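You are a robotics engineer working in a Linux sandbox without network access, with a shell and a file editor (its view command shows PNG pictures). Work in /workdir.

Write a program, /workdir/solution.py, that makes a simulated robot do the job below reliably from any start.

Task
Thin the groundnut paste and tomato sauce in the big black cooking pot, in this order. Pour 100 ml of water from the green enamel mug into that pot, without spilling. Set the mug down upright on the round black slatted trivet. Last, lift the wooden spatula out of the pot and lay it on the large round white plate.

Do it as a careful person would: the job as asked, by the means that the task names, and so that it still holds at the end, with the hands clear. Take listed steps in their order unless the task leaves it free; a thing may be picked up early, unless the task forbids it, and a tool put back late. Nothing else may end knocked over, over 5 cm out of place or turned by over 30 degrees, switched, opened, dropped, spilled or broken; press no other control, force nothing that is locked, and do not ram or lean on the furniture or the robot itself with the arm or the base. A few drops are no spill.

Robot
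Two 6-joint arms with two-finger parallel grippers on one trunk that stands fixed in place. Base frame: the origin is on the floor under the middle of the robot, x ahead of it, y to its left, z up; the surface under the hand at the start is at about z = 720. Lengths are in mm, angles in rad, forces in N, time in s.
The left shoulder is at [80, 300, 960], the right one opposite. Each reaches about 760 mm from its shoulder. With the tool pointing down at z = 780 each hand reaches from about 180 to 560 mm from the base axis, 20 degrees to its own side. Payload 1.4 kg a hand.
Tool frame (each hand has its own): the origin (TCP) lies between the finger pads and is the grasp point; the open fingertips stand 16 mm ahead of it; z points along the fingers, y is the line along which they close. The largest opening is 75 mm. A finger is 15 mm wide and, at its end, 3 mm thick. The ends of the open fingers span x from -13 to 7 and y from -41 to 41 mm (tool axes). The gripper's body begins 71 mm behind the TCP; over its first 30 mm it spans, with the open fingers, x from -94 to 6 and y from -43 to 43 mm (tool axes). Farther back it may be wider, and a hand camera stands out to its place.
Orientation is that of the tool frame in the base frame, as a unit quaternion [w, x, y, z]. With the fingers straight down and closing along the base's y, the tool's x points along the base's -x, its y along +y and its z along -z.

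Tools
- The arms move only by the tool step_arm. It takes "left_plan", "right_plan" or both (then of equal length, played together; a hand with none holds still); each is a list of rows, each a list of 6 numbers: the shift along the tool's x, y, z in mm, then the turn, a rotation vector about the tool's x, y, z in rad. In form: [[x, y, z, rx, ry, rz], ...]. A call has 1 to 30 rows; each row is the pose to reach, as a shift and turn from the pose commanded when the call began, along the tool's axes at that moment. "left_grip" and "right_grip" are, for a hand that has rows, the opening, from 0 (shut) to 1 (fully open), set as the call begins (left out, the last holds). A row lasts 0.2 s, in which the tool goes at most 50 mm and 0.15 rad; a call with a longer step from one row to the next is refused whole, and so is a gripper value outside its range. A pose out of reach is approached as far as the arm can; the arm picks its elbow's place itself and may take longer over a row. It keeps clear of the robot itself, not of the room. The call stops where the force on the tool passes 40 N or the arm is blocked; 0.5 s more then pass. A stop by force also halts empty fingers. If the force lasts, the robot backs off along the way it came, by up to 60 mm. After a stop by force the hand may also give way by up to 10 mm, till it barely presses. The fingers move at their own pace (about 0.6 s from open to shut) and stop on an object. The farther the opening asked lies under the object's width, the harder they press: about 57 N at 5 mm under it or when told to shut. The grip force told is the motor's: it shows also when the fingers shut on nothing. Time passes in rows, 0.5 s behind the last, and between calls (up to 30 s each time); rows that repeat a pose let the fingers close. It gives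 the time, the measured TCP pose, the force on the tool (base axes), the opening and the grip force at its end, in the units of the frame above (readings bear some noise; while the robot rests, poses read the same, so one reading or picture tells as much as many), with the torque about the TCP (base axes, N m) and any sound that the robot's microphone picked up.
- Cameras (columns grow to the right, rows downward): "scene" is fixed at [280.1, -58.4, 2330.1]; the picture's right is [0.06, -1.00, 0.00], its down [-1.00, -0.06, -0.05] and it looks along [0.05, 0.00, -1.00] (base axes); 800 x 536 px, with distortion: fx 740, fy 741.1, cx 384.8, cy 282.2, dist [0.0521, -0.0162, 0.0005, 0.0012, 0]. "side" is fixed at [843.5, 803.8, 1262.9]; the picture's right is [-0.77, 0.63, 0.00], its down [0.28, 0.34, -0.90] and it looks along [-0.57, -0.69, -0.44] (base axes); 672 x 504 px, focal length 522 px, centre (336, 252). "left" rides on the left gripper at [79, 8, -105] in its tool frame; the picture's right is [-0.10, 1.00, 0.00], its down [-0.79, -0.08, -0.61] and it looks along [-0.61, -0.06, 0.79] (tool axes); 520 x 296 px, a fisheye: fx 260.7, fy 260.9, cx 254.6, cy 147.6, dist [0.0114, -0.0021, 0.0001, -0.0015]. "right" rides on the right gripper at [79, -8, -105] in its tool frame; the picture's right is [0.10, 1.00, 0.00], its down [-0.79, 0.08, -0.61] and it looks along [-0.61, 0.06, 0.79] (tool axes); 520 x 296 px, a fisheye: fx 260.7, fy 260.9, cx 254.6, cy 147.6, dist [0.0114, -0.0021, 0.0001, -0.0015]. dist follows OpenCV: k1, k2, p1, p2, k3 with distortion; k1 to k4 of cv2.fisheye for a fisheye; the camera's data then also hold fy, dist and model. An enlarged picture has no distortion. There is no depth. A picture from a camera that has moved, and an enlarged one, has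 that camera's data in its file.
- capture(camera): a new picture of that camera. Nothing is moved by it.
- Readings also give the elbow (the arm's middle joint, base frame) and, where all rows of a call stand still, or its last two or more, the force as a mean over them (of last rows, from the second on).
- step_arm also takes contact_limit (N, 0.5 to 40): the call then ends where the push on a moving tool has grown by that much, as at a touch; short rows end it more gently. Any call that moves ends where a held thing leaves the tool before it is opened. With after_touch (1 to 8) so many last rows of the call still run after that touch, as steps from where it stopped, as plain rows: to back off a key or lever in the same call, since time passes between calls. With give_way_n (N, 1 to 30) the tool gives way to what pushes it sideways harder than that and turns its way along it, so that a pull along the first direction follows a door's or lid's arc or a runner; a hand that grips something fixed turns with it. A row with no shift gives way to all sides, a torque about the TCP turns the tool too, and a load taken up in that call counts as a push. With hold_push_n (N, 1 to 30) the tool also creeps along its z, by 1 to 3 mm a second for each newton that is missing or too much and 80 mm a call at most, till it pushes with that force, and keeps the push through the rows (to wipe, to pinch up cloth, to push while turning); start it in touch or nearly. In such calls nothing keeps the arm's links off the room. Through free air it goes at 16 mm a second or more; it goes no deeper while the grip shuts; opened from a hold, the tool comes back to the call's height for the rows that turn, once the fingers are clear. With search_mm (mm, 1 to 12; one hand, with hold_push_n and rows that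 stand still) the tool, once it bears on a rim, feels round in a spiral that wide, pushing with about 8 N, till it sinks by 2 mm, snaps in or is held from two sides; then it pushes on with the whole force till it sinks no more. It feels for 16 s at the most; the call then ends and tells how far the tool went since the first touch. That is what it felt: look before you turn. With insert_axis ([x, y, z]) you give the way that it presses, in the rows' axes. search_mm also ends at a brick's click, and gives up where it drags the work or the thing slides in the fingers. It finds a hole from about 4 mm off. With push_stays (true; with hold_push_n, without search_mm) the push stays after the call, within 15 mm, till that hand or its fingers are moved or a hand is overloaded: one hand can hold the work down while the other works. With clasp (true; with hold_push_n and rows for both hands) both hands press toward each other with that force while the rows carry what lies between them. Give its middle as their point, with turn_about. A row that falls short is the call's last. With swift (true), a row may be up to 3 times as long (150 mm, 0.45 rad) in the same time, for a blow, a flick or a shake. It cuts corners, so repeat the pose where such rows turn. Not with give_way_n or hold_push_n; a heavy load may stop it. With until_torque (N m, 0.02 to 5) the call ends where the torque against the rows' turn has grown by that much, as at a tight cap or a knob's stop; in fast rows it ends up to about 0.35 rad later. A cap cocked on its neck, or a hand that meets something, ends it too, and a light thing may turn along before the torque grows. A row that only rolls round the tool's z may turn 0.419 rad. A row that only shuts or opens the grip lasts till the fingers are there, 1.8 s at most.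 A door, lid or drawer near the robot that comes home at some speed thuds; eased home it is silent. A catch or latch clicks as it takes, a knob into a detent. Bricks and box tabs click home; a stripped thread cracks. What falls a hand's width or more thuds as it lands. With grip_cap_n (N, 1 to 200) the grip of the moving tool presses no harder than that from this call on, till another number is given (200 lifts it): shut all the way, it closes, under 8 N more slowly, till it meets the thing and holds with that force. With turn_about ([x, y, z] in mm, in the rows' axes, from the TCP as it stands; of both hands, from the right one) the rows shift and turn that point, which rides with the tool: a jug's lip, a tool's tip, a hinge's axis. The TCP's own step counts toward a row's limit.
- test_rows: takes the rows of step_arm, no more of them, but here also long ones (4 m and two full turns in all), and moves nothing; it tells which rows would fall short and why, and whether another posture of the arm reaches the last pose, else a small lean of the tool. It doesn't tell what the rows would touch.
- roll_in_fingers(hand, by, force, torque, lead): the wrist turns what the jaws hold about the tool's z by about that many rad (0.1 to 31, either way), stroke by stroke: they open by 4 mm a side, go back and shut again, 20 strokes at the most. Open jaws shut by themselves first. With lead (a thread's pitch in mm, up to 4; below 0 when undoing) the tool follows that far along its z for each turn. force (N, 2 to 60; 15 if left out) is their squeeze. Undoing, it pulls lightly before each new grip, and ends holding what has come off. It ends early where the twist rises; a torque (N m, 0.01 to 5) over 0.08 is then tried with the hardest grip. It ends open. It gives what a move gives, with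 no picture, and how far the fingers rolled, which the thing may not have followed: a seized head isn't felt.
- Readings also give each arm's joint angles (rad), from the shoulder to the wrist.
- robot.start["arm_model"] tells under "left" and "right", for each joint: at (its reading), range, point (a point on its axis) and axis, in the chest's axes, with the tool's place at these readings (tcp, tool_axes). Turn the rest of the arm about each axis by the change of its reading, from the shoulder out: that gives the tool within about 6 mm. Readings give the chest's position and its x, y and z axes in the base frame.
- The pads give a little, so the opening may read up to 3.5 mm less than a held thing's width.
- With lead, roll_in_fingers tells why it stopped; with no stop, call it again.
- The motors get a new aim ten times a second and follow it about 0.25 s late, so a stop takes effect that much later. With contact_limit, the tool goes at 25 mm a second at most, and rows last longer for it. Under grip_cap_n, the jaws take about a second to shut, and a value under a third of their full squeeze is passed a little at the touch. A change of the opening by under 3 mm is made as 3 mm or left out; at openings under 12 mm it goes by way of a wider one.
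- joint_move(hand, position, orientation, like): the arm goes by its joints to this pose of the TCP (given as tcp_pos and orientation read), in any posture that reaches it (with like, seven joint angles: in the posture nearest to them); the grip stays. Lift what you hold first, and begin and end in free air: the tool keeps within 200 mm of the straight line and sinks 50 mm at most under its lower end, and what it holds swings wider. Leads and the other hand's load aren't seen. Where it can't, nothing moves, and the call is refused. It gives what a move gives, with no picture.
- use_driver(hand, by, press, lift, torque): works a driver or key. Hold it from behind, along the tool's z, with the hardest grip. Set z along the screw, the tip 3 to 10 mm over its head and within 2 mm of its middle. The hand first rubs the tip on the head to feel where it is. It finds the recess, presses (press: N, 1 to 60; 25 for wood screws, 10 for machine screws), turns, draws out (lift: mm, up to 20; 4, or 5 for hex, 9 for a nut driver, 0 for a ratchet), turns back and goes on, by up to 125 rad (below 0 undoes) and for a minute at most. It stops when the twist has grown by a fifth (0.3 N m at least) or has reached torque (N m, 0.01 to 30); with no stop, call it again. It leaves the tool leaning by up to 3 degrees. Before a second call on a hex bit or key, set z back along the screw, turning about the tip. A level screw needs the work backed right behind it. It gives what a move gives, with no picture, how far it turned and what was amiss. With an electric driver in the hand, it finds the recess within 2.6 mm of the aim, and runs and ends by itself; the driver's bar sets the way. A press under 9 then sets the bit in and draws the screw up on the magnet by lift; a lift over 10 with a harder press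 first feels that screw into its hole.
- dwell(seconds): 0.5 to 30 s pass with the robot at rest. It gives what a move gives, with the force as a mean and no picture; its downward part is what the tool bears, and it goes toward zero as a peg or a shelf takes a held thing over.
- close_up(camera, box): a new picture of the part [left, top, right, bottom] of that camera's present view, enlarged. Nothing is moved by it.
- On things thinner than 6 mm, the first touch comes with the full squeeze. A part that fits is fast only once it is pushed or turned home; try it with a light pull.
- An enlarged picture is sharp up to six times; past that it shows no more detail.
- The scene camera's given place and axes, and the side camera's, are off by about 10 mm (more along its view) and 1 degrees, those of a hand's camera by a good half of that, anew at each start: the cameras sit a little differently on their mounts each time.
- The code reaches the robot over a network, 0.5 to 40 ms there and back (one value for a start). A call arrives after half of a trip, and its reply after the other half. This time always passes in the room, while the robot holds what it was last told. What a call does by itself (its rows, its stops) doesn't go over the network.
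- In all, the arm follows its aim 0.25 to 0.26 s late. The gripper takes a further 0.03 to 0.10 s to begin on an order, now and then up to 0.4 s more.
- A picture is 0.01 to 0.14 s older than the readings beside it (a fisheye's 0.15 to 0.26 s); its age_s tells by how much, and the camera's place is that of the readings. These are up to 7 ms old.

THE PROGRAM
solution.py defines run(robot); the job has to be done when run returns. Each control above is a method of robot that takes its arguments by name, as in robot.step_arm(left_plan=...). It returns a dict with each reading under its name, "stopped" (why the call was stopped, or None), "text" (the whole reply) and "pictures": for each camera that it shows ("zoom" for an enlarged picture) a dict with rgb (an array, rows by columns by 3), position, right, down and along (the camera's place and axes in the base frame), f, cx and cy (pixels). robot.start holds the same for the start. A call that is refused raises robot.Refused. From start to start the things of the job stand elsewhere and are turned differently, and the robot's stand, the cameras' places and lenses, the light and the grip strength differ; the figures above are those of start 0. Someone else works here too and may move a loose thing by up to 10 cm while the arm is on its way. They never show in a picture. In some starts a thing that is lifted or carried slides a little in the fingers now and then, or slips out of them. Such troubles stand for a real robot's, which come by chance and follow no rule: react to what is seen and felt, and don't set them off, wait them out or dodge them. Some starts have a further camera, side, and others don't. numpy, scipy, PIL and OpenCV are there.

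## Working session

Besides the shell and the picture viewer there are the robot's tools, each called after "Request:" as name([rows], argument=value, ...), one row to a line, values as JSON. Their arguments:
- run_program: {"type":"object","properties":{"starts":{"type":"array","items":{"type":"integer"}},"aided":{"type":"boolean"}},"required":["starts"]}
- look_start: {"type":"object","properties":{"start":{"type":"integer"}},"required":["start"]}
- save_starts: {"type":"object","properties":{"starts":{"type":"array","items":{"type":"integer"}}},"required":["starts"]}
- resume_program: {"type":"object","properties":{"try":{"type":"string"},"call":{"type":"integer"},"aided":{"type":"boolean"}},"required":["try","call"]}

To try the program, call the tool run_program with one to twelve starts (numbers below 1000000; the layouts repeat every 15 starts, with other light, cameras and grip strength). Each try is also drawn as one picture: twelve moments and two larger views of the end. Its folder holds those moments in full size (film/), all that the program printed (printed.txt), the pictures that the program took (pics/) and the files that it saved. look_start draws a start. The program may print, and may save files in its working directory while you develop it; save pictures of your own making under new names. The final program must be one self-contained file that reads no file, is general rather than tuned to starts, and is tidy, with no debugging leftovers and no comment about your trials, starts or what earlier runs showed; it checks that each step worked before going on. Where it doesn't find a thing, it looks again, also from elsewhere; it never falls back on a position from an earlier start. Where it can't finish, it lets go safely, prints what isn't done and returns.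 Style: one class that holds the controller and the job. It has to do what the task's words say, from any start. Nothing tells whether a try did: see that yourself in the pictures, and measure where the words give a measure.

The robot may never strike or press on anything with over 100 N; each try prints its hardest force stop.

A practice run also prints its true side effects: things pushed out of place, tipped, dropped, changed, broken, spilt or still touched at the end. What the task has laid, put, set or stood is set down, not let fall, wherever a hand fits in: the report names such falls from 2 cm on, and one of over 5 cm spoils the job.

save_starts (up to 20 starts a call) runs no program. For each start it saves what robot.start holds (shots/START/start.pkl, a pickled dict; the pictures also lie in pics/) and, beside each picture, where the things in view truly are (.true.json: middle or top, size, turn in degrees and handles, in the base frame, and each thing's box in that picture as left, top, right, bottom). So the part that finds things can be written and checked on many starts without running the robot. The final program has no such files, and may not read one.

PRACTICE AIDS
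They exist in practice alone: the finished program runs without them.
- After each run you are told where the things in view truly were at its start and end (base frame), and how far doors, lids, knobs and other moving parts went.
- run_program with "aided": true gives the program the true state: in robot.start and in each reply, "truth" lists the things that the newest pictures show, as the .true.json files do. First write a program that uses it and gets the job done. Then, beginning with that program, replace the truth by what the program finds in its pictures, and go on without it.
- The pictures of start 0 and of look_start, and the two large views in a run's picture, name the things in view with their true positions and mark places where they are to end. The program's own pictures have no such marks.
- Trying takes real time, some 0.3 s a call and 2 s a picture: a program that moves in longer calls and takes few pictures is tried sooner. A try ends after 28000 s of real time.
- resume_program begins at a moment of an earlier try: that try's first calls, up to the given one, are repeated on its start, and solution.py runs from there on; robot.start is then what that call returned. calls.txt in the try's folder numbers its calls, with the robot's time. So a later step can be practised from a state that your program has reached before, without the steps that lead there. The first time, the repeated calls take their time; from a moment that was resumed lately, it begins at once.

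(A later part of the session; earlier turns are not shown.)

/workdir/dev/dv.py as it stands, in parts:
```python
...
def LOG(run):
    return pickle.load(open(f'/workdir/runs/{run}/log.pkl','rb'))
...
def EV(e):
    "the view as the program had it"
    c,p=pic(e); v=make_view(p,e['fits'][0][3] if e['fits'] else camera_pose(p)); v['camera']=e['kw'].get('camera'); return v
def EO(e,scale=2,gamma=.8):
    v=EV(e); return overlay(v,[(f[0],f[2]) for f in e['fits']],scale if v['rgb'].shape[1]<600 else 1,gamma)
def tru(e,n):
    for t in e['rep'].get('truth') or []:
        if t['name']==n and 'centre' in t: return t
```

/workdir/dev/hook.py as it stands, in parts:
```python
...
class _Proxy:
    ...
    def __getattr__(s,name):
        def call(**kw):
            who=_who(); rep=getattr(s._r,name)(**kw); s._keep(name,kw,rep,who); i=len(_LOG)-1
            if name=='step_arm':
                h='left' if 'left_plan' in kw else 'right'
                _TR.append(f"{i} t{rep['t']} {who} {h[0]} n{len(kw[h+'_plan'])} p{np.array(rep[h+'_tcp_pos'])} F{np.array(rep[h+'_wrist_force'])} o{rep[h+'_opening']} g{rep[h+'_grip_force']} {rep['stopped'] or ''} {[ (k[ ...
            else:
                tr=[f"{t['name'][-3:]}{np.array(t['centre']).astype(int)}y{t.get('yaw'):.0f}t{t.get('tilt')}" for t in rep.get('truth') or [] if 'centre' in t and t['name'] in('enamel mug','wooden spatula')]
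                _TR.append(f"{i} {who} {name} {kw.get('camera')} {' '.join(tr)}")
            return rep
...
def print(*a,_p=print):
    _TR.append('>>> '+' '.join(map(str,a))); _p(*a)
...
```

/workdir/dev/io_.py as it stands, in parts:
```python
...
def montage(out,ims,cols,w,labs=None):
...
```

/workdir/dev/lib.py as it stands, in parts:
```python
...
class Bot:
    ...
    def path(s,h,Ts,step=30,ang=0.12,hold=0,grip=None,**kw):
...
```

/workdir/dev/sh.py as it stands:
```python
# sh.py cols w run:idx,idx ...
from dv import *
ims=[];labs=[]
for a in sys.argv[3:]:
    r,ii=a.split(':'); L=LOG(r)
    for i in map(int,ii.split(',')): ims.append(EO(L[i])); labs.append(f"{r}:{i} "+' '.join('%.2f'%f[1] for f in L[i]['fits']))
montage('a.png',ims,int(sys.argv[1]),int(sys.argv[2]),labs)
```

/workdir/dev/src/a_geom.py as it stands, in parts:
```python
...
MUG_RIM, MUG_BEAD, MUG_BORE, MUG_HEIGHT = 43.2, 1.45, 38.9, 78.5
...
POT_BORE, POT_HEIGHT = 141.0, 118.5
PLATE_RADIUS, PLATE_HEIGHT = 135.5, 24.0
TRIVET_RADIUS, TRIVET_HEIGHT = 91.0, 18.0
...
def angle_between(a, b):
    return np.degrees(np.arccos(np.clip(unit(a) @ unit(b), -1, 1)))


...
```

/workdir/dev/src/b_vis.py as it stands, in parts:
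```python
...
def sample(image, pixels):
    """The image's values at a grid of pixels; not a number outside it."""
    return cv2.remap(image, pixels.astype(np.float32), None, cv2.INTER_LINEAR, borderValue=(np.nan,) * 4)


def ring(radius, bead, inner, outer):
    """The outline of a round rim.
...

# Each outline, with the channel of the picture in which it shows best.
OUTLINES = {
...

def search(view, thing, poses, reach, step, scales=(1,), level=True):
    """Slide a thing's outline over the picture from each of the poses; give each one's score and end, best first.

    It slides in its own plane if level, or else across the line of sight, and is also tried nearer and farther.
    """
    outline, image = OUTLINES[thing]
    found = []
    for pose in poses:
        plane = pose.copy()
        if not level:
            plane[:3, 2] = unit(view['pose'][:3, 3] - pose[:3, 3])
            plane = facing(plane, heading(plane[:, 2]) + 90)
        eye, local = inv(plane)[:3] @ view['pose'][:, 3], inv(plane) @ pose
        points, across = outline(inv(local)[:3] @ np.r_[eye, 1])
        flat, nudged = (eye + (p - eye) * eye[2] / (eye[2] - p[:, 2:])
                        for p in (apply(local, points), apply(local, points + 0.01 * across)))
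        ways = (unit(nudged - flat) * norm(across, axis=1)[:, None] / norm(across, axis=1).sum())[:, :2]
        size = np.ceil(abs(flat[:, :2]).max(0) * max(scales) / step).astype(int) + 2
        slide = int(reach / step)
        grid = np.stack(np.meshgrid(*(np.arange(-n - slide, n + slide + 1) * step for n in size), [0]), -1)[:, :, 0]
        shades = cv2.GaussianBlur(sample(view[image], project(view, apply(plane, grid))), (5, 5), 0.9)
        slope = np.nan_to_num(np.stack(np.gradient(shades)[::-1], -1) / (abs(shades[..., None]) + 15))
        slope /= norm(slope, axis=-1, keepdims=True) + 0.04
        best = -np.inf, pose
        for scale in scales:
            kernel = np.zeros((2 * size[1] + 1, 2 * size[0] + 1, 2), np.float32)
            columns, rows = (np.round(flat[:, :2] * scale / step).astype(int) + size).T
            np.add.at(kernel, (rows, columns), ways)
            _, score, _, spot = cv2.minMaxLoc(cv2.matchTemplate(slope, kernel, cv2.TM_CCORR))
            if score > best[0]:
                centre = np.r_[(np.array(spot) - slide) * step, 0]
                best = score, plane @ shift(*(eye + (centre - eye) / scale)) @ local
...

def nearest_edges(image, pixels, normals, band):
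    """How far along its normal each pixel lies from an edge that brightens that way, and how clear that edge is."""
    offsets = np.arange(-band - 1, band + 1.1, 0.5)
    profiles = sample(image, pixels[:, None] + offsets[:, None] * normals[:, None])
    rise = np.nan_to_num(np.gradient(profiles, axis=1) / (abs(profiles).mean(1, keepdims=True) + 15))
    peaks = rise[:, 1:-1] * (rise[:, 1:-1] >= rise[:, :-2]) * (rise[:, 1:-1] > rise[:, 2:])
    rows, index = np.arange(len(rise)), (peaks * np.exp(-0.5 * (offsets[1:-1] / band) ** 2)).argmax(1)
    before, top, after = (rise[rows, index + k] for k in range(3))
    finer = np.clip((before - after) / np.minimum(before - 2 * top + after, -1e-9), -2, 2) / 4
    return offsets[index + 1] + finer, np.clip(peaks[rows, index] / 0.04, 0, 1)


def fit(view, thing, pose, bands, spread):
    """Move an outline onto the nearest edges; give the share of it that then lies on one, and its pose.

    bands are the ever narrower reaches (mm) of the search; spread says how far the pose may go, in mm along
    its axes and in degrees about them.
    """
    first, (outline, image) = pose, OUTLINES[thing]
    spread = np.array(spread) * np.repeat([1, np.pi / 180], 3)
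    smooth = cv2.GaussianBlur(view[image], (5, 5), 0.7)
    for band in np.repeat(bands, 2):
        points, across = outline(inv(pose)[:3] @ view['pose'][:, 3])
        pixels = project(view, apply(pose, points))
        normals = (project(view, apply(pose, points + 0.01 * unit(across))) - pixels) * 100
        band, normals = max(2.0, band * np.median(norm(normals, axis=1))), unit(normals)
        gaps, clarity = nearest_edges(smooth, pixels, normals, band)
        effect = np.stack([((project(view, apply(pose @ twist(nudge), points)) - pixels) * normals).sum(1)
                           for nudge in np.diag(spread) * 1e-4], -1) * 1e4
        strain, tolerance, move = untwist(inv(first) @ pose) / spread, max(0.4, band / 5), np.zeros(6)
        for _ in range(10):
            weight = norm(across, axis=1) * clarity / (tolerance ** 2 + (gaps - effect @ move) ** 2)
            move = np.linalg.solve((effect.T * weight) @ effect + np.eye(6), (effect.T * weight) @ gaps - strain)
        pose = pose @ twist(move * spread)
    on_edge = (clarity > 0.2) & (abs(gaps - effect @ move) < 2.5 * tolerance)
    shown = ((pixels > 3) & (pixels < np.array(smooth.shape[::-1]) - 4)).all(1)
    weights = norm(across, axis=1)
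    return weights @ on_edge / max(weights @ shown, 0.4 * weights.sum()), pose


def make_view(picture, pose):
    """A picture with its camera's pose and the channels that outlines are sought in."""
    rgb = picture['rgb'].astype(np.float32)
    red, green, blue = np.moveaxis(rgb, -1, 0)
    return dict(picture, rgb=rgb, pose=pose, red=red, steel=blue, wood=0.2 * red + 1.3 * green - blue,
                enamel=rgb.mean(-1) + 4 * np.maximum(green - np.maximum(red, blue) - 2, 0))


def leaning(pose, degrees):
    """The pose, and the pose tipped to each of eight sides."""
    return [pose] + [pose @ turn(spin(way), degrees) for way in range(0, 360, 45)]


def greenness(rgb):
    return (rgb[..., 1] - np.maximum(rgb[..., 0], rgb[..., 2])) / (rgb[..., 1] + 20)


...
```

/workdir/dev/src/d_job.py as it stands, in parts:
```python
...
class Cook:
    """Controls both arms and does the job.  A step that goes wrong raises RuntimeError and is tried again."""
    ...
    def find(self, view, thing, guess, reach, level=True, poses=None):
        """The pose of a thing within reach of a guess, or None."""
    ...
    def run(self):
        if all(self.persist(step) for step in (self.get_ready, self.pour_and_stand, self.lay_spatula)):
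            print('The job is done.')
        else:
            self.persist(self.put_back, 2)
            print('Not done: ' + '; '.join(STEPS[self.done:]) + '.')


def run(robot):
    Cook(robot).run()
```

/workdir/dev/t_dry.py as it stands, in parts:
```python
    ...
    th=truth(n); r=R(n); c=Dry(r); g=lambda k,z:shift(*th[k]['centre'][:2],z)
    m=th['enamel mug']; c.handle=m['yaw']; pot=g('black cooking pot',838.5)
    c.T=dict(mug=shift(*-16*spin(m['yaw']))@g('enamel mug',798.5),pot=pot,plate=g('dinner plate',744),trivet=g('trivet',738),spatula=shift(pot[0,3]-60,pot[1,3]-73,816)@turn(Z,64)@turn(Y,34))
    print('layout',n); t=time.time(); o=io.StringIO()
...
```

```bash
cd /workdir; for s in 0 1 2 4; do echo s$s; grep -E "TILT|pour/|pour r|>>> By|water " runs/008_start$s/trace.txt | grep -v -E "capture|close_up|watch|carry" | awk '/TILT/{printf "T%s ", $2; next} /water /{printf "[w %s %s] ",$2,$3; next} />>>/{next} {printf "%s ", $2}'; echo; done; grep -A200 "pour/check_pinch" runs/008_start2/trace.txt | grep -B1 -A2 -E "trivet|Trouble" | cut -c1-150 | head -90
```

```text
s0
[w 0.091 37.8] T30.63@129 t45.0 T30.81@128 t49.6 T44.06@132 t53.7 T55.53@135 t56.0 T57.66@135 t58.1 T59.20@135 t63.3 T59.12@135 t66.0 t68.1 t70.2 t72.3 [w 0.086 54.8] [w 0.082 54.6] 
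s1
[w 0.103 39.0] T27.03@140 t47.4 T26.96@140 t52.1 T39.95@141 t56.9 T54.51@143 t59.6 T59.03@144 t61.6 T60.19@144 t66.9 T60.25@144 t69.7 t71.8 t74.0 t76.1 [w 0.114 56.4] [w 0.105 56.2] 
s2
[w 0.083 39.4] T31.65@147 t49.6 T31.66@144 t51.7 T31.84@145 t56.5 T45.25@147 t60.6 T56.60@148 t63.0 T59.57@149 t64.9 T60.11@149 t66.9 T61.26@149 t72.0 T61.23@149 t74.7 t76.8 t78.9 t81.0 [w 0.076 57.8] [w 0.075 57.4] [w 0.077 57.8] [w 0.076 57.4] [w 0.090 57.8] [w 0.084 57.8] 
s4
[w 0.082 47.0] T32.96@144 t52.3 T33.26@144 t57.0 T46.50@145 t61.6 T60.39@147 t64.8 T66.87@148 t67.0 T68.58@148 t69.0 T69.53@147 t74.2 T69.46@147 t77.2 t79.3 t81.6 t83.8 [w 0.055 64.0] [w 0.056 64.0] [w 0.071 64.0] [w 0.075 64.2] 
>>> By the tilt, 103.1 of 174.0 ml are poured.
61 pour_and_stand/set_mug_down/sight_trivet capture scene mug[485 147 950]y-164t29 ula[421 115 816]y64t33
      fit trivet 0.62 [ 403.2 -333.8  735.2] tilt 0.7@-150 yaw -16 moved 87.0
62 t87.4 pour_and_stand/set_mug_down/sight_trivet r n29 p[ 334.7 -282.7  902.9] F[-1.8  0.  -1.7] o6.8 g34.7  
63 pour_and_stand/set_mug_down/sight_trivet capture right mug[ 317 -241  882]y158t14 ula[421 115 816]y64t33
      fit trivet 0.52 [ 456.  -197.3  712.4] tilt 1.6@-92 yaw 0 moved 148.1
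64 set_mug_down/check_pinch/see_mug_near capture right mug[ 317 -241  882]y158t14 ula[421 115 816]y64t33
      fit mug 0.74 [ 346.6 -242.5  911.9] tilt 14.9@-9 yaw -6 moved 9.0
--
67 pour_and_stand/set_mug_down/still_there capture right mug[ 419 -208  781]y179t2 ula[421 115 816]y64t33
      fit trivet 0.50 [ 456.  -222.   709.9] tilt 1.9@64 yaw 0 moved 24.8
68 t93.6 pour_and_stand/set_mug_down/put_down r n2 p[ 445.  -243.9  801.8] F[-1.2 -0.2 -0.4] o6.8 g34.8  
69 t94.5 pour_and_stand/set_mug_down/put_down r n2 p[ 446.3 -243.7  799.4] F[-1.3 -0.3 -0.3] o6.8 g34.7  
--
>>> By the level, 87.5 ml are poured.
      fit trivet 0.52 [ 538.7 -166.6  636.9] tilt 9.4@97 yaw 0 moved 130.1
>>> Trouble: the mug does not stand in the middle of the trivet.
82 t108.3 <genexpr>/back_off/wait l n3 p[ 482.1  412.4 1007.7] F[-0.7  0.2 -0.7] o0.0 g38.1  
83 t109.4 <genexpr>/back_off/wait r n3 p[ 403.5 -201.   913.4] F[-3.7 -1.5 -1.1] o37.8 g0.1  
--
      fit spatula 0.95 [445.3 116.  813.1] tilt 32.8@62 yaw 64 moved 12.0
      fit trivet 0.92 [ 401.8 -331.4  738.3] tilt 0.9@163 yaw -17 moved 84.2
87 spot/spot_mug/enlarge close_up scene mug[ 431 -207  760]y179t0 ula[421 115 816]y64t33
      fit mug 0.97 [ 466.9 -204.4  800.9] tilt 0.7@-173 yaw -4 moved 3.2
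--
99 t138.1 <genexpr>/pour_and_stand/take_mug r n9 p[ 456.2 -245.8  812.5] F[ 2.7  0.  -4.6] o6.7 g37.5  
100 pour_and_stand/set_mug_down/sight_trivet capture scene mug[ 431 -206  789]y174t2 ula[421 115 816]y64t33
      fit trivet 0.68 [ 401.3 -330.1  740. ] tilt 0.9@142 yaw -13 moved 82.9
101 t140.8 pour_and_stand/set_mug_down/sight_trivet r n11 p[ 332.3 -282.4  901.7] F[ 1.  -0.1 -3.4] o6.7 g36.8  
102 pour_and_stand/set_mug_down/sight_trivet capture right mug[ 314 -239  880]y156t15 ula[421 115 816]y64t33
      fit trivet 0.54 [ 454.4 -179.2  686.6] tilt 10.9@-38 yaw 1 moved 168.7
103 set_mug_down/check_pinch/see_mug_near capture right mug[ 314 -239  880]y156t15 ula[421 115 816]y64t33
      fit mug 0.72 [ 342.4 -244.   910.5] tilt 16.7@-17 yaw -4 moved 4.7
--
106 pour_and_stand/set_mug_down/still_there capture right mug[ 436 -194  765]y179t6 ula[421 115 816]y64t33
      fit trivet 0.48 [ 465.6 -199.1  687.6] tilt 12.2@-64 yaw -0 moved 22.9
107 t147.5 pour_and_stand/set_mug_down/put_down r n2 p[ 467.4 -230.5  786.2] F[-3.  -0.9  3.8] o6.5 g37.3  
108 t148.4 pour_and_stand/set_mug_down/put_down r n2 p[ 470.1 -229.4  785.7] F[-5.2 -1.6  5.4] o6.5 g37.6  
--
>>> By the level, 87.5 ml are poured.
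      fit trivet 0.57 [ 525.1 -143.6  668.2] tilt 12.4@76 yaw -0 moved 92.9
>>> Trouble: the mug does not stand in the middle of the trivet.
117 t158.4 <genexpr>/back_off/wait l n3 p[180.7 559.7 984.9] F[ 0.3  2.5 -1.1] o0.0 g38.1  
118 t159.5 <genexpr>/back_off/wait r n3 p[ 425.3 -189.3  916.5] F[-3.3 -1.8 -1. ] o37.6 g0.1  
--
      fit spatula 0.95 [445.3 116.2 813.1] tilt 32.8@62 yaw 64 moved 12.1
      fit trivet 1.00 [ 401.9 -331.5  738.1] tilt 0.8@150 yaw -18 moved 84.4
121 spot/spot_mug/enlarge close_up scene mug[ 446 -189  760]y-179t0 ula[421 115 816]y64t33
      fit mug 0.99 [ 482.3 -186.   801.7] tilt 0.8@-170 yaw -4 moved 3.6
--
137 t187.1 <genexpr>/pour_and_stand/take_mug r n9 p[ 467.4 -236.8  815.1] F[ 0.9  0.4 -3.6] o7.0 g44.4  
138 pour_and_stand/set_mug_down/sight_trivet capture scene mug[ 441 -197  796]y-176t5 ula[421 115 816]y64t33
      fit trivet 0.88 [ 401.5 -330.9  738.8] tilt 0.9@148 yaw -17 moved 83.7
139 t189.9 pour_and_stand/set_mug_down/sight_trivet r n11 p[ 335.6 -282.4  904.7] F[-2.8  1.1 -2.8] o7.0 g44.6  
140 pour_and_stand/set_mug_down/sight_trivet capture right mug[ 319 -239  888]y163t14 ula[421 115 816]y64t33
      fit trivet 0.86 [ 382.1 -335.6  719.2] tilt 4.9@-73 yaw 0 moved 28.1
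141 set_mug_down/check_pinch/see_mug_near capture right mug[ 319 -239  888]y163t14 ula[421 115 816]y64t33
      fit mug 0.70 [ 345.8 -245.3  918.9] tilt 15.6@-26 yaw -5 moved 6.2
--
144 pour_and_stand/set_mug_down/still_there capture right mug[ 345 -339  788]y162t2 ula[421 115 816]y64t33
      fit trivet 0.70 [ 391.9 -330.2  727.6] tilt 4.9@-100 yaw -0 moved 14.0
145 t196.0 pour_and_stand/set_mug_down/put_down r n2 p[ 358.6 -378.3  805.7] F[-2.9 -0.3 -1.7] o6.8 g44.5  
146 t196.9 pour_and_stand/set_mug_down/put_down r n2 p[ 359.7 -378.7  803. ] F[0.1 0.2 0.4] o6.8 g44.3  
```

```bash
cd /workdir/dev; grep -n -E "sight_trivet capture right|still_there|sight_plate capture|inspect_mug capture" ../runs/008_start4/trace.txt | cut -d: -f2 | cut -c1-70 | head -20; python sh.py 3 600 008_start2:63,102,140,144,80 008_start4:61 008_start0:53,57 008_start1:58; grep -A75 -m1 "sight_plate" ../runs/008_start4/trace.txt | cut -c1-150 | head -48
```

```text
10 pour_and_stand/take_mug/inspect_mug capture right mug[ 450 -129  76
62 pour_and_stand/set_mug_down/sight_trivet capture right mug[ 311 -23
66 pour_and_stand/set_mug_down/still_there capture right mug[ 410 -202
76 <genexpr>/pour_and_stand/inspect_mug capture right mug[ 418 -201  7
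85 pour_and_stand/take_mug/inspect_mug capture right mug[ 418 -201  76
98 pour_and_stand/set_mug_down/sight_trivet capture right mug[ 315 -23
102 pour_and_stand/set_mug_down/still_there capture right mug[ 368 -34
111 <genexpr>/pour_and_stand/inspect_mug capture right mug[ 372 -349  
127 <genexpr>/lay_spatula/sight_plate capture left mug[ 372 -349  778]
130 <genexpr>/lay_spatula/still_there capture left mug[ 372 -349  778]
153 <genexpr>/lay_spatula/sight_plate capture left mug[ 372 -349  778]
156 <genexpr>/lay_spatula/still_there capture left mug[ 372 -349  778]
179 <genexpr>/lay_spatula/sight_plate capture left mug[ 372 -349  778]
182 <genexpr>/lay_spatula/still_there capture left mug[ 372 -349  778]
205 <genexpr>/lay_spatula/sight_plate capture left mug[ 372 -349  778]
208 <genexpr>/lay_spatula/still_there capture left mug[ 372 -349  778]
244 _dump/take_mug/inspect_mug capture right mug[ 372 -349  778]y139t0
126 t191.1 <genexpr>/lay_spatula/sight_plate l n29 p[402.3 467.9 886.6] F[ 3.8  1.  -0.9] o24.9 g52.0  
127 <genexpr>/lay_spatula/sight_plate capture left mug[ 372 -349  778]y139t0 ula[395 455 883]y60t1
      fit plate 0.87 [403.  453.9 742.7] tilt 3.3@-16 yaw -0 moved 13.6
128 <genexpr>/lay_spatula/see_spatula capture left mug[ 372 -349  778]y139t0 ula[395 455 883]y60t1
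      fit spatula 0.60 [419.5 497.1 838.4] tilt 8.2@64 yaw 60 moved 62.5
129 t194.4 <genexpr>/lay_spatula/steer l n9 p[385.4 418.3 818. ] F[ 3.6  1.7 -2.1] o24.9 g52.4  
130 <genexpr>/lay_spatula/still_there capture left mug[ 372 -349  778]y139t0 ula[378 405 813]y60t6
      fit plate 0.74 [408.2 451.7 743.9] tilt 3.5@-40 yaw 0 moved 5.7
131 t195.6 <genexpr>/lay_spatula/put_down l n2 p[386.2 418.3 816.7] F[1.3 1.2 0.2] o24.9 g52.3  
132 t196.5 <genexpr>/lay_spatula/put_down l n2 p[386.9 418.6 814.6] F[ 1.6  1.6 -0.1] o24.9 g52.1  
133 t197.5 <genexpr>/lay_spatula/put_down l n2 p[388.2 419.2 812.9] F[-1.4 -0.2  0.6] o24.9 g52.2  
134 t198.4 <genexpr>/lay_spatula/put_down l n2 p[388.6 418.9 809.7] F[ 0.4 -0.3  0.9] o24.9 g51.9  
135 t199.3 <genexpr>/lay_spatula/put_down l n2 p[388.6 418.7 805.6] F[-0.7  0.2  1.2] o24.9 g51.7  
136 t200.2 <genexpr>/lay_spatula/put_down l n2 p[388.5 418.7 800.9] F[-0.5  0.1  0.4] o24.9 g51.7  
137 t201.2 <genexpr>/lay_spatula/put_down l n2 p[389.  419.  797.4] F[-0.8 -0.9  1.5] o24.9 g51.9  
138 t202.1 <genexpr>/lay_spatula/put_down l n2 p[388.3 418.7 793.7] F[-0.4  0.   0.7] o24.9 g51.7  
139 t203.0 <genexpr>/lay_spatula/put_down l n2 p[388.2 418.6 789.3] F[-1.   0.9  1.1] o24.9 g52.2  
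140 t203.9 <genexpr>/lay_spatula/put_down l n2 p[388.5 419.1 785.3] F[0.7 0.7 0.5] o24.9 g52.2  
141 t204.9 <genexpr>/lay_spatula/put_down l n2 p[388.9 418.8 781.4] F[-0.6 -0.5  0.8] o24.9 g51.9  
142 t205.8 <genexpr>/lay_spatula/put_down l n2 p[389.5 419.4 777.7] F[0.  0.2 0.9] o24.9 g52.0  
143 t206.7 <genexpr>/lay_spatula/put_down l n2 p[388.5 419.  773.2] F[-0.4  0.2  0.6] o24.9 g52.1  
144 t207.7 <genexpr>/lay_spatula/put_down l n2 p[388.7 419.3 769. ] F[0.3 0.8 1.2] o24.9 g52.5  
145 t208.6 <genexpr>/lay_spatula/put_down l n2 p[388.9 419.2 765.2] F[-0.4 -0.1  1.4] o24.9 g52.1  
146 t209.5 <genexpr>/lay_spatula/put_down l n2 p[388.6 419.  762.4] F[-1.6 -1.3  3.1] o24.9 g50.9  
147 t210.4 <genexpr>/lay_spatula/put_down l n2 p[388.9 419.4 760.8] F[-0.1  0.7  4.1] o24.9 g52.1  
148 t211.4 <genexpr>/lay_spatula/put_down l n2 p[389.5 419.2 757. ] F[-0.5  0.8  3.2] o24.9 g51.9  
149 t212.3 <genexpr>/lay_spatula/put_down l n2 p[389.3 419.7 752.3] F[ 0.  -0.3  3.3] o24.9 g52.4  
>>> Trouble: the spatula does not come to rest.
150 t213.4 <genexpr>/back_off/wait l n3 p[389.3 419.7 752.2] F[-0.9 -0.4  3.3] o24.9 g52.1  
151 t214.6 <genexpr>/back_off/wait r n3 p[ 179.9 -557.   985.4] F[-0.1  1.3 -0.3] o37.8 g0.0  
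152 t217.7 <genexpr>/lay_spatula/sight_plate l n13 p[385.2 420.  922.9] F[ 3.   0.2 -0.4] o24.9 g52.2  
153 <genexpr>/lay_spatula/sight_plate capture left mug[ 372 -349  778]y139t0 ula[378 406 920]y60t2
      fit plate 0.88 [403.2 456.  743.8] tilt 3.3@-36 yaw 0 moved 2.4
154 <genexpr>/lay_spatula/see_spatula capture left mug[ 372 -349  778]y139t0 ula[378 406 920]y60t2
      fit spatula 0.48 [390.4 421.7 884.9] tilt 11.1@-110 yaw 55 moved 36.9
155 t221.4 <genexpr>/lay_spatula/steer l n11 p[400.4 456.6 820.2] F[-4.2 -2.4  1.6] o24.9 g52.1  
156 <genexpr>/lay_spatula/still_there capture left mug[ 372 -349  778]y139t0 ula[395 442 820]y65t9
      fit plate 0.73 [404.9 451.3 742.3] tilt 3.4@-29 yaw 0 moved 5.2
157 t222.7 <genexpr>/lay_spatula/put_down l n2 p[401.5 457.5 818.5] F[-1.2 -1.8  1.5] o24.9 g51.6  
158 t223.6 <genexpr>/lay_spatula/put_down l n2 p[403.4 458.4 814.8] F[ 0.2 -0.8  1.3] o24.9 g52.2  
159 t224.5 <genexpr>/lay_spatula/put_down l n2 p[404.5 458.9 810.8] F[-0.1 -0.9  1.2] o24.9 g52.4  
160 t225.4 <genexpr>/lay_spatula/put_down l n2 p[403.6 458.8 807.4] F[ 0.6 -0.8  1.1] o24.9 g52.0  
161 t226.4 <genexpr>/lay_spatula/put_down l n2 p[403.6 458.9 802.7] F[-0.7 -0.6  1.1] o24.9 g51.6  
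162 t227.3 <genexpr>/lay_spatula/put_down l n2 p[403.6 458.7 798.9] F[ 0.  -0.2  0.7] o24.9 g51.7  
163 t228.2 <genexpr>/lay_spatula/put_down l n2 p[403.2 458.6 794.8] F[-0.5 -0.8  1.2] o24.9 g51.9  
164 t229.1 <genexpr>/lay_spatula/put_down l n2 p[404.2 459.4 790.7] F[-0.5 -1.4  1.9] o24.9 g51.9  
165 t230.1 <genexpr>/lay_spatula/put_down l n2 p[403.7 459.1 787. ] F[1.  0.1 1.7] o24.9 g51.6  
166 t231.0 <genexpr>/lay_spatula/put_down l n2 p[403.6 459.2 782.8] F[2.5 1.4 0.8] o24.9 g51.4  Traceback (most recent call last):
  File "/workdir/dev/sh.py", line 6, in <module>
    for i in map(int,ii.split(',')): ims.append(EO(L[i])); labs.append(f"{r}:{i} "+' '.join('%.2f'%f[1] for f in L[i]['fits']))
                                                ~~^^^^^^
  File "/workdir/dev/dv.py", line 36, in EO
    v=EV(e); return overlay(v,[(f[0],f[2]) for f in e['fits']],scale if v['rgb'].shape[1]<600 else 1,gamma)
  File "/workdir/dev/dv.py", line 34, in EV
    c,p=pic(e); v=make_view(p,e['fits'][0][3] if e['fits'] else camera_pose(p)); v['camera']=e['kw'].get('camera'); return v
        ~~~^^^
  File "/workdir/dev/dv.py", line 31, in pic
    c,p=next(iter(e['rep']['pictures'].items())); p=dict(p); p['rgb']=cv2.imdecode(p.pop('png'),1); return c,p
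        ~~~~^^^^^^^^^^^^^^^^^^^^^^^^^^^^^^^^^^^^
StopIteration
```

View /workdir/view/a.png

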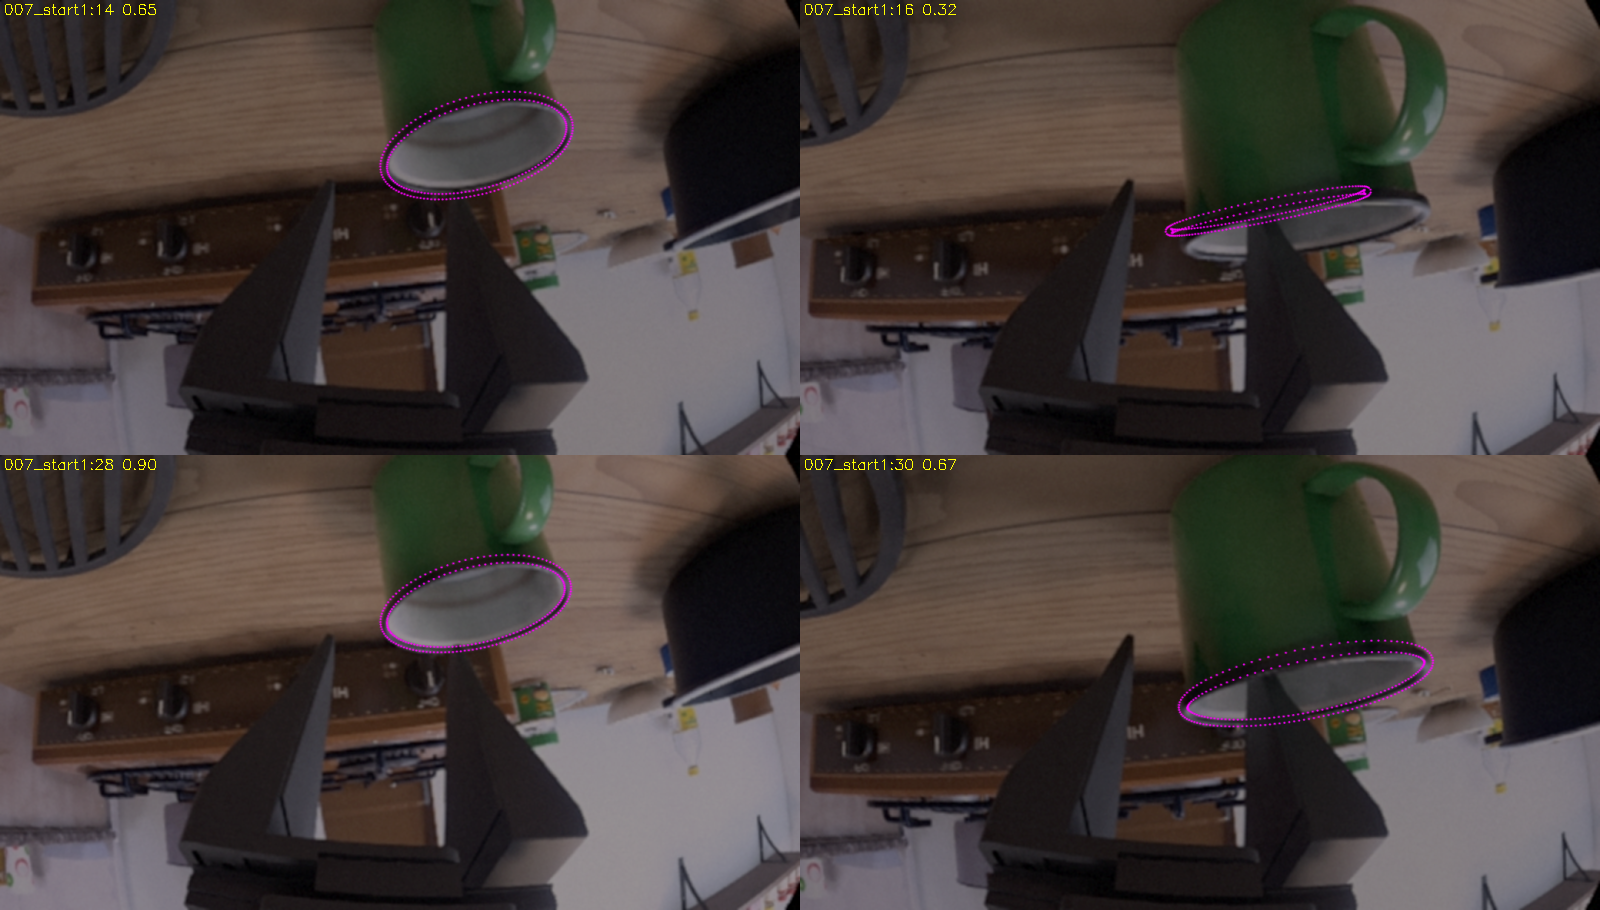

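```bash
cd /workdir/dev; cat > sh.py <<'E'
# sh.py cols w run:idx,idx|run:pattern ...
from dv import *
import re,os
ims=[];labs=[]
if os.path.exists('/workdir/view/a.png'): os.remove('/workdir/view/a.png')
for a in sys.argv[3:]:
    r,ii=a.split(':'); L=LOG(r)
    I=list(map(int,ii.split(','))) if ii[0].isdigit() else [i for i,e in enumerate(L) if e['rep']['pictures'] and re.search(ii,e['who']+' '+e['name']+' '+str(e['kw'].get('camera')))]
    for i in I:
        if L[i]['rep']['pictures']: ims.append(EO(L[i])); labs.append(f"{r[-8:]}:{i} "+' '.join('%.2f'%f[1] for f in L[i]['fits']))
montage('a.png',ims,int(sys.argv[1]),int(sys.argv[2]),labs)
E
python sh.py 3 560 008_start2:63,102,140,144 008_start4:62,98 "008_start4:take_spatula.*left" 008_start4:127,128,130; grep -A1 take_spatula ../runs/008_start4/trace.txt | cut -c1-140 | sed 's/mug\[.*t0 //' | head -30
```

```text
115 t165.1 lay_spatula/take_spatula/grip l n1 p[180.3 558.  985.6] F[1.  0.6 0.7] o74.8 g0.1  
116 t171.6 lay_spatula/take_spatula/travel l n30 p[409.9  79.6 882.8] F[ 0.9 -1.   0. ] o74.8 g0.0  
117 lay_spatula/take_spatula/see_spatula capture left ula[421  76 815]y64t33
      fit spatula 0.54 [431.7  80.6 779.1] tilt 17.8@84 yaw 68 moved 41.3
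118 t174.5 lay_spatula/take_spatula/steer l n9 p[438.5 105.6 830.5] F[-0.8 -1.1  1.3] o74.8 g0.1  
119 lay_spatula/take_spatula/see_spatula capture left ula[421  76 815]y64t33
      fit spatula 0.85 [423.   77.8 806. ] tilt 31.4@61 yaw 65 moved 28.4
120 t176.1 lay_spatula/take_spatula/grip l n1 p[438.8 104.6 829.8] F[-0.7 -0.4  0.9] o55.8 g0.0  
121 t178.5 lay_spatula/take_spatula/steer l n9 p[427.5  89.  804.1] F[-4.6 -0.1  0.4] o55.8 g0.1  
122 lay_spatula/take_spatula/see_spatula capture left ula[421  76 815]y64t33
      fit spatula 0.74 [420.4  76.  807.6] tilt 32.3@59 yaw 65 moved 3.6
123 t181.8 lay_spatula/take_spatula/grip l n1 p[427.1  88.8 804.4] F[-4.3  0.3  1.3] o25.8 g5.2  
124 t182.6 lay_spatula/take_spatula/grip l n1 p[427.6  88.8 804.3] F[-1.  -1.   1.7] o24.9 g51.5  
125 t184.7 <genexpr>/lay_spatula/take_spatula l n8 p[423.5  90.3 837.5] F[ 0.6 -0.1 -3. ] o24.9 g52.3  
126 t191.1 <genexpr>/lay_spatula/sight_plate l n29 p[402.3 467.9 886.6] F[ 3.8  1.  -0.9] o24.9 g52.0  
```

View /workdir/view/a.png

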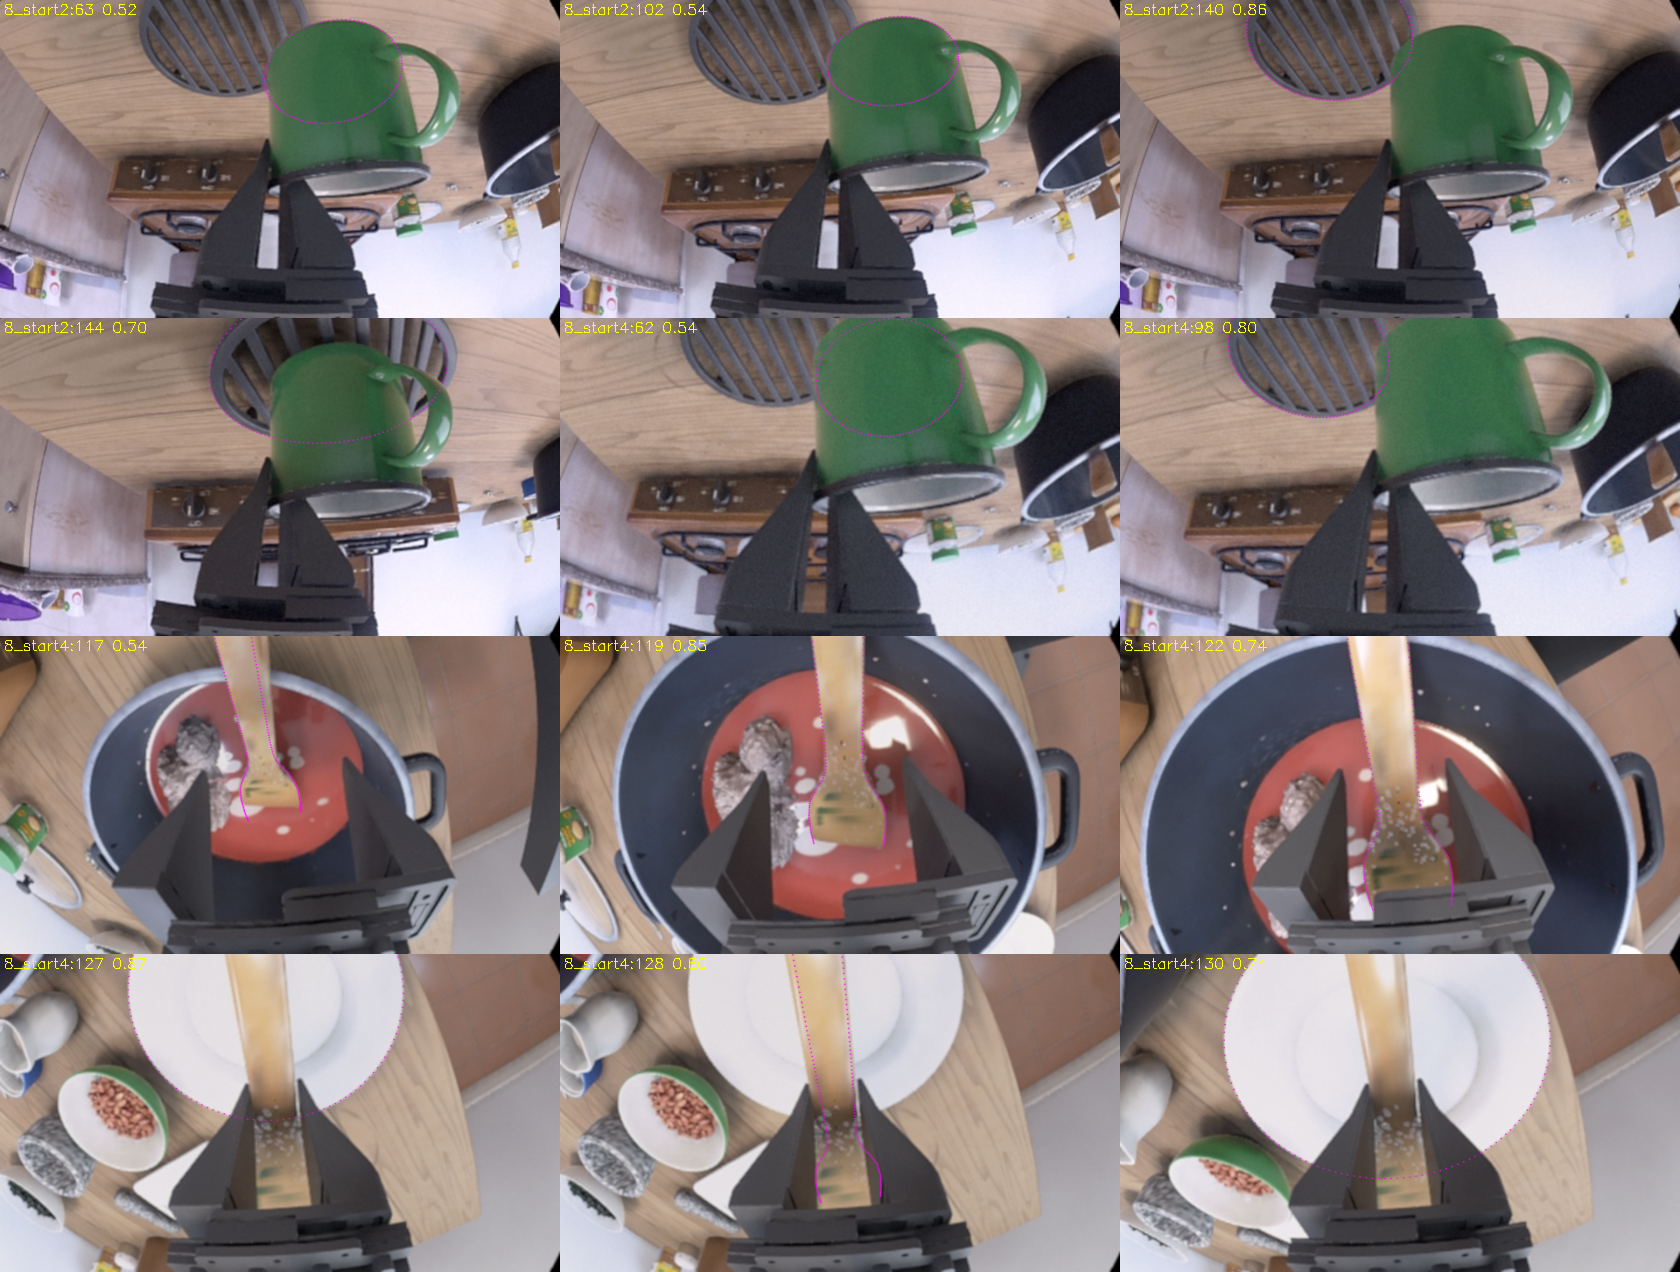

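```bash
cd /workdir/dev; python - <<'E'
p='src/b_vis.py'; s=open(p).read()
old=s[s.index("# Each outline, with"):s.index("def search(")]
new='''# Each outline, with the channel of the picture in which it shows best and the contrast of a clear edge there.
OUTLINES = {
    'mug': (ring(MUG_RIM, MUG_BEAD, (1, 0.1), (0.15, 1)), 'enamel', 0.04),
    'pot': (ring(POT_BORE + 0.7, 0.7, (-1, -1), None), 'blue', 0.06),
    'plate': (ring(PLATE_RADIUS, 0, None, (-1, -1)), 'blue', 0.06),
    'trivet': (ring(TRIVET_RADIUS, 0, None, (1, 0.5)), 'red without mug', 0.12),
    'spatula': (spatula_outline, 'wood', 0.04),
    'fingers': (finger_outline, 'red', 0.04),
}


'''
s=s.replace(old,new)
s=s.replace("outline, image = OUTLINES[thing]\n    found","outline, image, contrast = OUTLINES[thing]\n    found").replace("keepdims=True) + 0.04\n","keepdims=True) + contrast\n")
s=s.replace("def nearest_edges(image, pixels, normals, band):","def nearest_edges(image, pixels, normals, band):").replace("np.clip(peaks[rows, index] / 0.04, 0, 1)","peaks[rows, index]")
s=s.replace("and how clear that edge is.","and that edge's contrast.")
s=s.replace("first, (outline, image) = pose","first, (outline, image, contrast) = pose")
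s=s.replace("        gaps, clarity = nearest_edges(smooth, pixels, normals, band)\n","        gaps, rise = nearest_edges(smooth, pixels, normals, band)\n        clarity = np.minimum(rise / contrast, 1)\n")
s=s.replace("    shown = ((pixels > 3) & (pixels < np.array(smooth.shape[::-1]) - 4)).all(1)\n","    shown = np.isfinite(sample(smooth, pixels[:, None] + [[-band], [band]] * normals[:, None])).all(1)\n")
old=s[s.index("    return dict(picture, rgb=rgb"):s.index("def leaning")]
new='''    mug = cv2.dilate((cv2.blur(greenness(rgb), (3, 3)) > 0.08).astype(np.uint8), np.ones((3, 3), np.uint8))
    channels = {'red': red, 'blue': blue, 'wood': 0.2 * red + 1.3 * green - blue,
                'enamel': rgb.mean(-1) + 4 * np.maximum(green - np.maximum(red, blue) - 2, 0),
                'red without mug': np.where(mug, np.float32(np.nan), red)}
    return dict(picture, rgb=rgb, pose=pose, **channels)


'''
s=s.replace(old,new)
open(p,'w').write(s)
E
cat > t_find.py <<'E'
# t_find.py thing run...  : redo logged finds
from dv import *
import dv
c=Cook.__new__(Cook); NAME=dict(trivet='trivet',plate='dinner plate',pot='black cooking pot',spatula='wooden spatula',mug='enamel mug')
f0=dv.fit; buf=[]
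def f(*a): o=f0(*a); buf.append(o); return o
dv.fit=f
thing=sys.argv[1]
for r in sys.argv[2:]:
    L=LOG(r); last=None
    for i,e in enumerate(L):
        last=tru(e,NAME[thing]) or last
        for (t,g,a,k) in e.get('finds',[]):
            if t!=thing: continue
            E=e if t!='trivet' or e['name']!='close_up' else L[i-1]
            v=EV(E); buf.clear(); t0=time.time(); c.find(v,t,g,*a,**k); sh,T=max(buf,key=lambda x:x[0])
            print(r[-8:],i,e['who'][-26:],v['camera'],'%.2f'%sh,(T[:3,3]-last['centre']).round(),'tilt %.1f'%angle_between(T[:3,2],Z),'guess',(g[:3,3]-last['centre']).round(),'%.1fs'%(time.time()-t0))
E
python t_find.py trivet 008_start{0,1,2,4} | grep -v "survey/spot"; python t_find.py plate 008_start{0,1,2,4} | grep -v "survey/spot"
```

```text
8_start0 7 _and_stand/take_mug/survey scene 0.97 [ -8. -17.  11.] tilt 1.0 guess [ 39. 263.   9.] 0.0s
8_start0 50 /set_mug_down/sight_trivet scene 0.96 [ -8. -18.  14.] tilt 1.2 guess [ 39. 263.   9.] 0.0s
8_start0 53 /set_mug_down/sight_trivet right 0.95 [ 5.  3. -1.] tilt 1.6 guess [ -8. -17.  16.] 0.2s
8_start0 57 d/set_mug_down/still_there right 1.00 [8. 2. 7.] tilt 1.8 guess [ 6.  1. -4.] 0.2s
8_start0 68 _stand/inspect_mug/enlarge right 0.72 [4. 6. 2.] tilt 1.3 guess [6. 2. 7.] 0.2s
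8_start0 107 _dump/take_mug/survey scene 0.97 [ -8. -19.  12.] tilt 1.1 guess [ 39. 263.   9.] 0.0s
8_start1 7 _and_stand/take_mug/survey scene 0.98 [-23. -25.  12.] tilt 1.2 guess [ 28. 231.   9.] 0.0s
8_start1 52 /set_mug_down/sight_trivet scene 0.87 [-22. -29.  14.] tilt 1.7 guess [ 28. 231.   9.] 0.0s
8_start1 55 /set_mug_down/sight_trivet right 0.73 [ 12. -22. -12.] tilt 3.2 guess [-22. -29.  14.] 0.2s
8_start1 59 d/set_mug_down/still_there right 0.84 [ 25. -38. -17.] tilt 4.6 guess [ 10. -28. -26.] 0.2s
8_start1 69 _stand/inspect_mug/enlarge right 0.71 [-7. -4.  4.] tilt 3.4 guess [  2. -40.   9.] 0.2s
8_start1 108 _dump/take_mug/survey scene 0.86 [-23. -27.  14.] tilt 0.8 guess [ 28. 231.   9.] 0.0s
8_start2 7 _and_stand/take_mug/survey scene 1.00 [21.  4. 12.] tilt 1.1 guess [ 0. 86.  9.] 0.0s
8_start2 61 /set_mug_down/sight_trivet scene 0.63 [23.  2.  7.] tilt 0.6 guess [ 0. 86.  9.] 0.0s
8_start2 63 /set_mug_down/sight_trivet right 1.00 [-3.  8. -4.] tilt 2.2 guess [23.  2.  6.] 0.2s
8_start2 67 d/set_mug_down/still_there right 0.23 [ 71. 142. -31.] tilt 9.1 guess [ 76. 139. -17.] 0.2s
8_start2 81 _stand/inspect_mug/enlarge right 0.98 [ 218.  168. -150.] tilt 1.9 guess [ 60. 133. -15.] 0.2s
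8_start2 86 _and_stand/take_mug/survey scene 0.97 [22.  5.  9.] tilt 0.8 guess [ 0. 86.  9.] 0.0s
8_start2 100 /set_mug_down/sight_trivet scene 0.74 [22.  4.  8.] tilt 0.7 guess [ 0. 86.  9.] 0.0s
8_start2 102 /set_mug_down/sight_trivet right 0.98 [-3.  7. -3.] tilt 2.5 guess [21.  6. 11.] 0.2s
8_start2 106 d/set_mug_down/still_there right 0.47 [116. 145. -65.] tilt 10.9 guess [ 74. 157. -42.] 0.2s
8_start2 116 _stand/inspect_mug/enlarge right 0.24 [131. 189. -88.] tilt 7.5 guess [ 76. 151. -15.] 0.2s
8_start2 120 _and_stand/take_mug/survey scene 1.00 [22.  4.  9.] tilt 0.8 guess [ 0. 86.  9.] 0.0s
8_start2 138 /set_mug_down/sight_trivet scene 0.86 [22.  5.  9.] tilt 0.8 guess [ 0. 86.  9.] 0.0s
8_start2 140 /set_mug_down/sight_trivet right 1.00 [-4.  6. -4.] tilt 2.5 guess [22.  5. 10.] 0.2s
8_start2 144 d/set_mug_down/still_there right 0.96 [12.  6. -1.] tilt 4.8 guess [  2.   0. -10.] 0.2s
8_start2 155 _stand/inspect_mug/enlarge right 0.69 [ 4.  6. -4.] tilt 9.3 guess [-12.  -1.   3.] 0.2s
8_start2 192 _dump/take_mug/survey scene 0.87 [22.  3.  7.] tilt 0.8 guess [ 0. 86.  9.] 0.0s
8_start4 7 _and_stand/take_mug/survey scene 1.00 [-23.  11.  -3.] tilt 0.7 guess [11. 77.  9.] 0.0s
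8_start4 60 /set_mug_down/sight_trivet scene 0.83 [-25.   8.  12.] tilt 0.8 guess [11. 77.  9.] 0.0s
8_start4 62 /set_mug_down/sight_trivet right 1.00 [ 7.  0. -8.] tilt 5.2 guess [-25.   8.  11.] 0.2s
8_start4 66 d/set_mug_down/still_there right 0.18 [ 97. 144. -36.] tilt 7.5 guess [ 78. 140. -21.] 0.2s
8_start4 77 _stand/inspect_mug/enlarge right 0.69 [ 201.  161. -130.] tilt 6.4 guess [ 59. 132. -13.] 0.2s
8_start4 82 _and_stand/take_mug/survey scene 0.88 [-25.   7.  10.] tilt 0.7 guess [11. 77.  9.] 0.0s
8_start4 96 /set_mug_down/sight_trivet scene 0.27 [-336. -291.    9.] tilt 0.1 guess [11. 77.  9.] 0.0s
8_start4 98 /set_mug_down/sight_trivet right 1.00 [ 2.  3. -3.] tilt 3.7 guess [-25.   7.  10.] 0.2s
8_start4 102 d/set_mug_down/still_there right 0.73 [ 43.  -1. -17.] tilt 12.8 guess [ 22. -17. -24.] 0.2s
8_start4 112 _stand/inspect_mug/enlarge right 0.54 [  1.   6. -11.] tilt 9.5 guess [ 14. -23.   5.] 0.2s
8_start4 241 _dump/take_mug/survey scene 0.87 [-25.   7.   9.] tilt 0.6 guess [11. 77.  9.] 0.0s
8_start0 71 ula/spatula_is_laid/survey scene 1.00 [  2. -13.  17.] tilt 0.5 guess [ 14. -83.  12.] 0.0s
8_start0 87 r>/lay_spatula/sight_plate left 0.89 [-8. -2. 11.] tilt 2.6 guess [  2. -13.  17.] 0.3s
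8_start0 90 r>/lay_spatula/still_there left 0.73 [-3. -2. 11.] tilt 3.4 guess [-8. -2. 11.] 0.3s
8_start0 106 ula/spatula_is_laid/survey scene 0.93 [  2. -12.  15.] tilt 0.4 guess [ 14. -83.  12.] 0.0s
8_start1 72 ula/spatula_is_laid/survey scene 1.00 [-22. -21.  21.] tilt 0.2 guess [ -30. -151.   12.] 0.0s
8_start1 85 r>/lay_spatula/sight_plate left 0.83 [-8. -1.  8.] tilt 4.1 guess [-22. -21.  21.] 0.3s
8_start1 88 r>/lay_spatula/still_there left 0.75 [-2. -3. 11.] tilt 4.2 guess [-8. -1.  9.] 0.3s
8_start1 107 ula/spatula_is_laid/survey scene 0.94 [-22. -21.  21.] tilt 0.2 guess [ -30. -151.   12.] 0.0s
8_start2 157 ula/spatula_is_laid/survey scene 0.82 [21.  5. 20.] tilt 0.5 guess [ -30. -237.   12.] 0.0s
8_start2 170 r>/lay_spatula/sight_plate left 0.86 [10. 11. 13.] tilt 1.3 guess [21.  5. 21.] 0.3s
8_start2 173 r>/lay_spatula/still_there left 0.77 [ 4. 11. 14.] tilt 1.9 guess [10. 11. 13.] 0.3s
8_start2 191 ula/spatula_is_laid/survey scene 0.72 [21.  5. 21.] tilt 0.5 guess [ -30. -237.   12.] 0.0s
8_start4 114 ula/spatula_is_laid/survey scene 1.00 [-13.  10.  22.] tilt 0.7 guess [ -30. -198.   12.] 0.0s
8_start4 127 r>/lay_spatula/sight_plate left 0.85 [-7.  6. 11.] tilt 3.3 guess [-13.  10.  22.] 0.3s
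8_start4 130 r>/lay_spatula/still_there left 0.72 [-2.  4. 12.] tilt 3.5 guess [-7.  6. 11.] 0.3s
8_start4 153 r>/lay_spatula/sight_plate left 0.85 [-7.  8. 12.] tilt 3.3 guess [-7.  6. 11.] 0.3s
8_start4 156 r>/lay_spatula/still_there left 0.73 [-5.  4. 10.] tilt 3.4 guess [-7.  8. 12.] 0.3s
8_start4 179 r>/lay_spatula/sight_plate left 0.86 [-9.  6. 11.] tilt 3.6 guess [-7.  8. 12.] 0.3s
8_start4 182 r>/lay_spatula/still_there left 0.73 [-6.  2. 11.] tilt 3.9 guess [-9.  6. 11.] 0.3s
8_start4 205 r>/lay_spatula/sight_plate left 0.83 [-12.   6.  11.] tilt 3.9 guess [-9.  6. 11.] 0.3s
8_start4 208 r>/lay_spatula/still_there left 0.71 [-11.   1.  10.] tilt 4.2 guess [-12.   6.  11.] 0.3s
```

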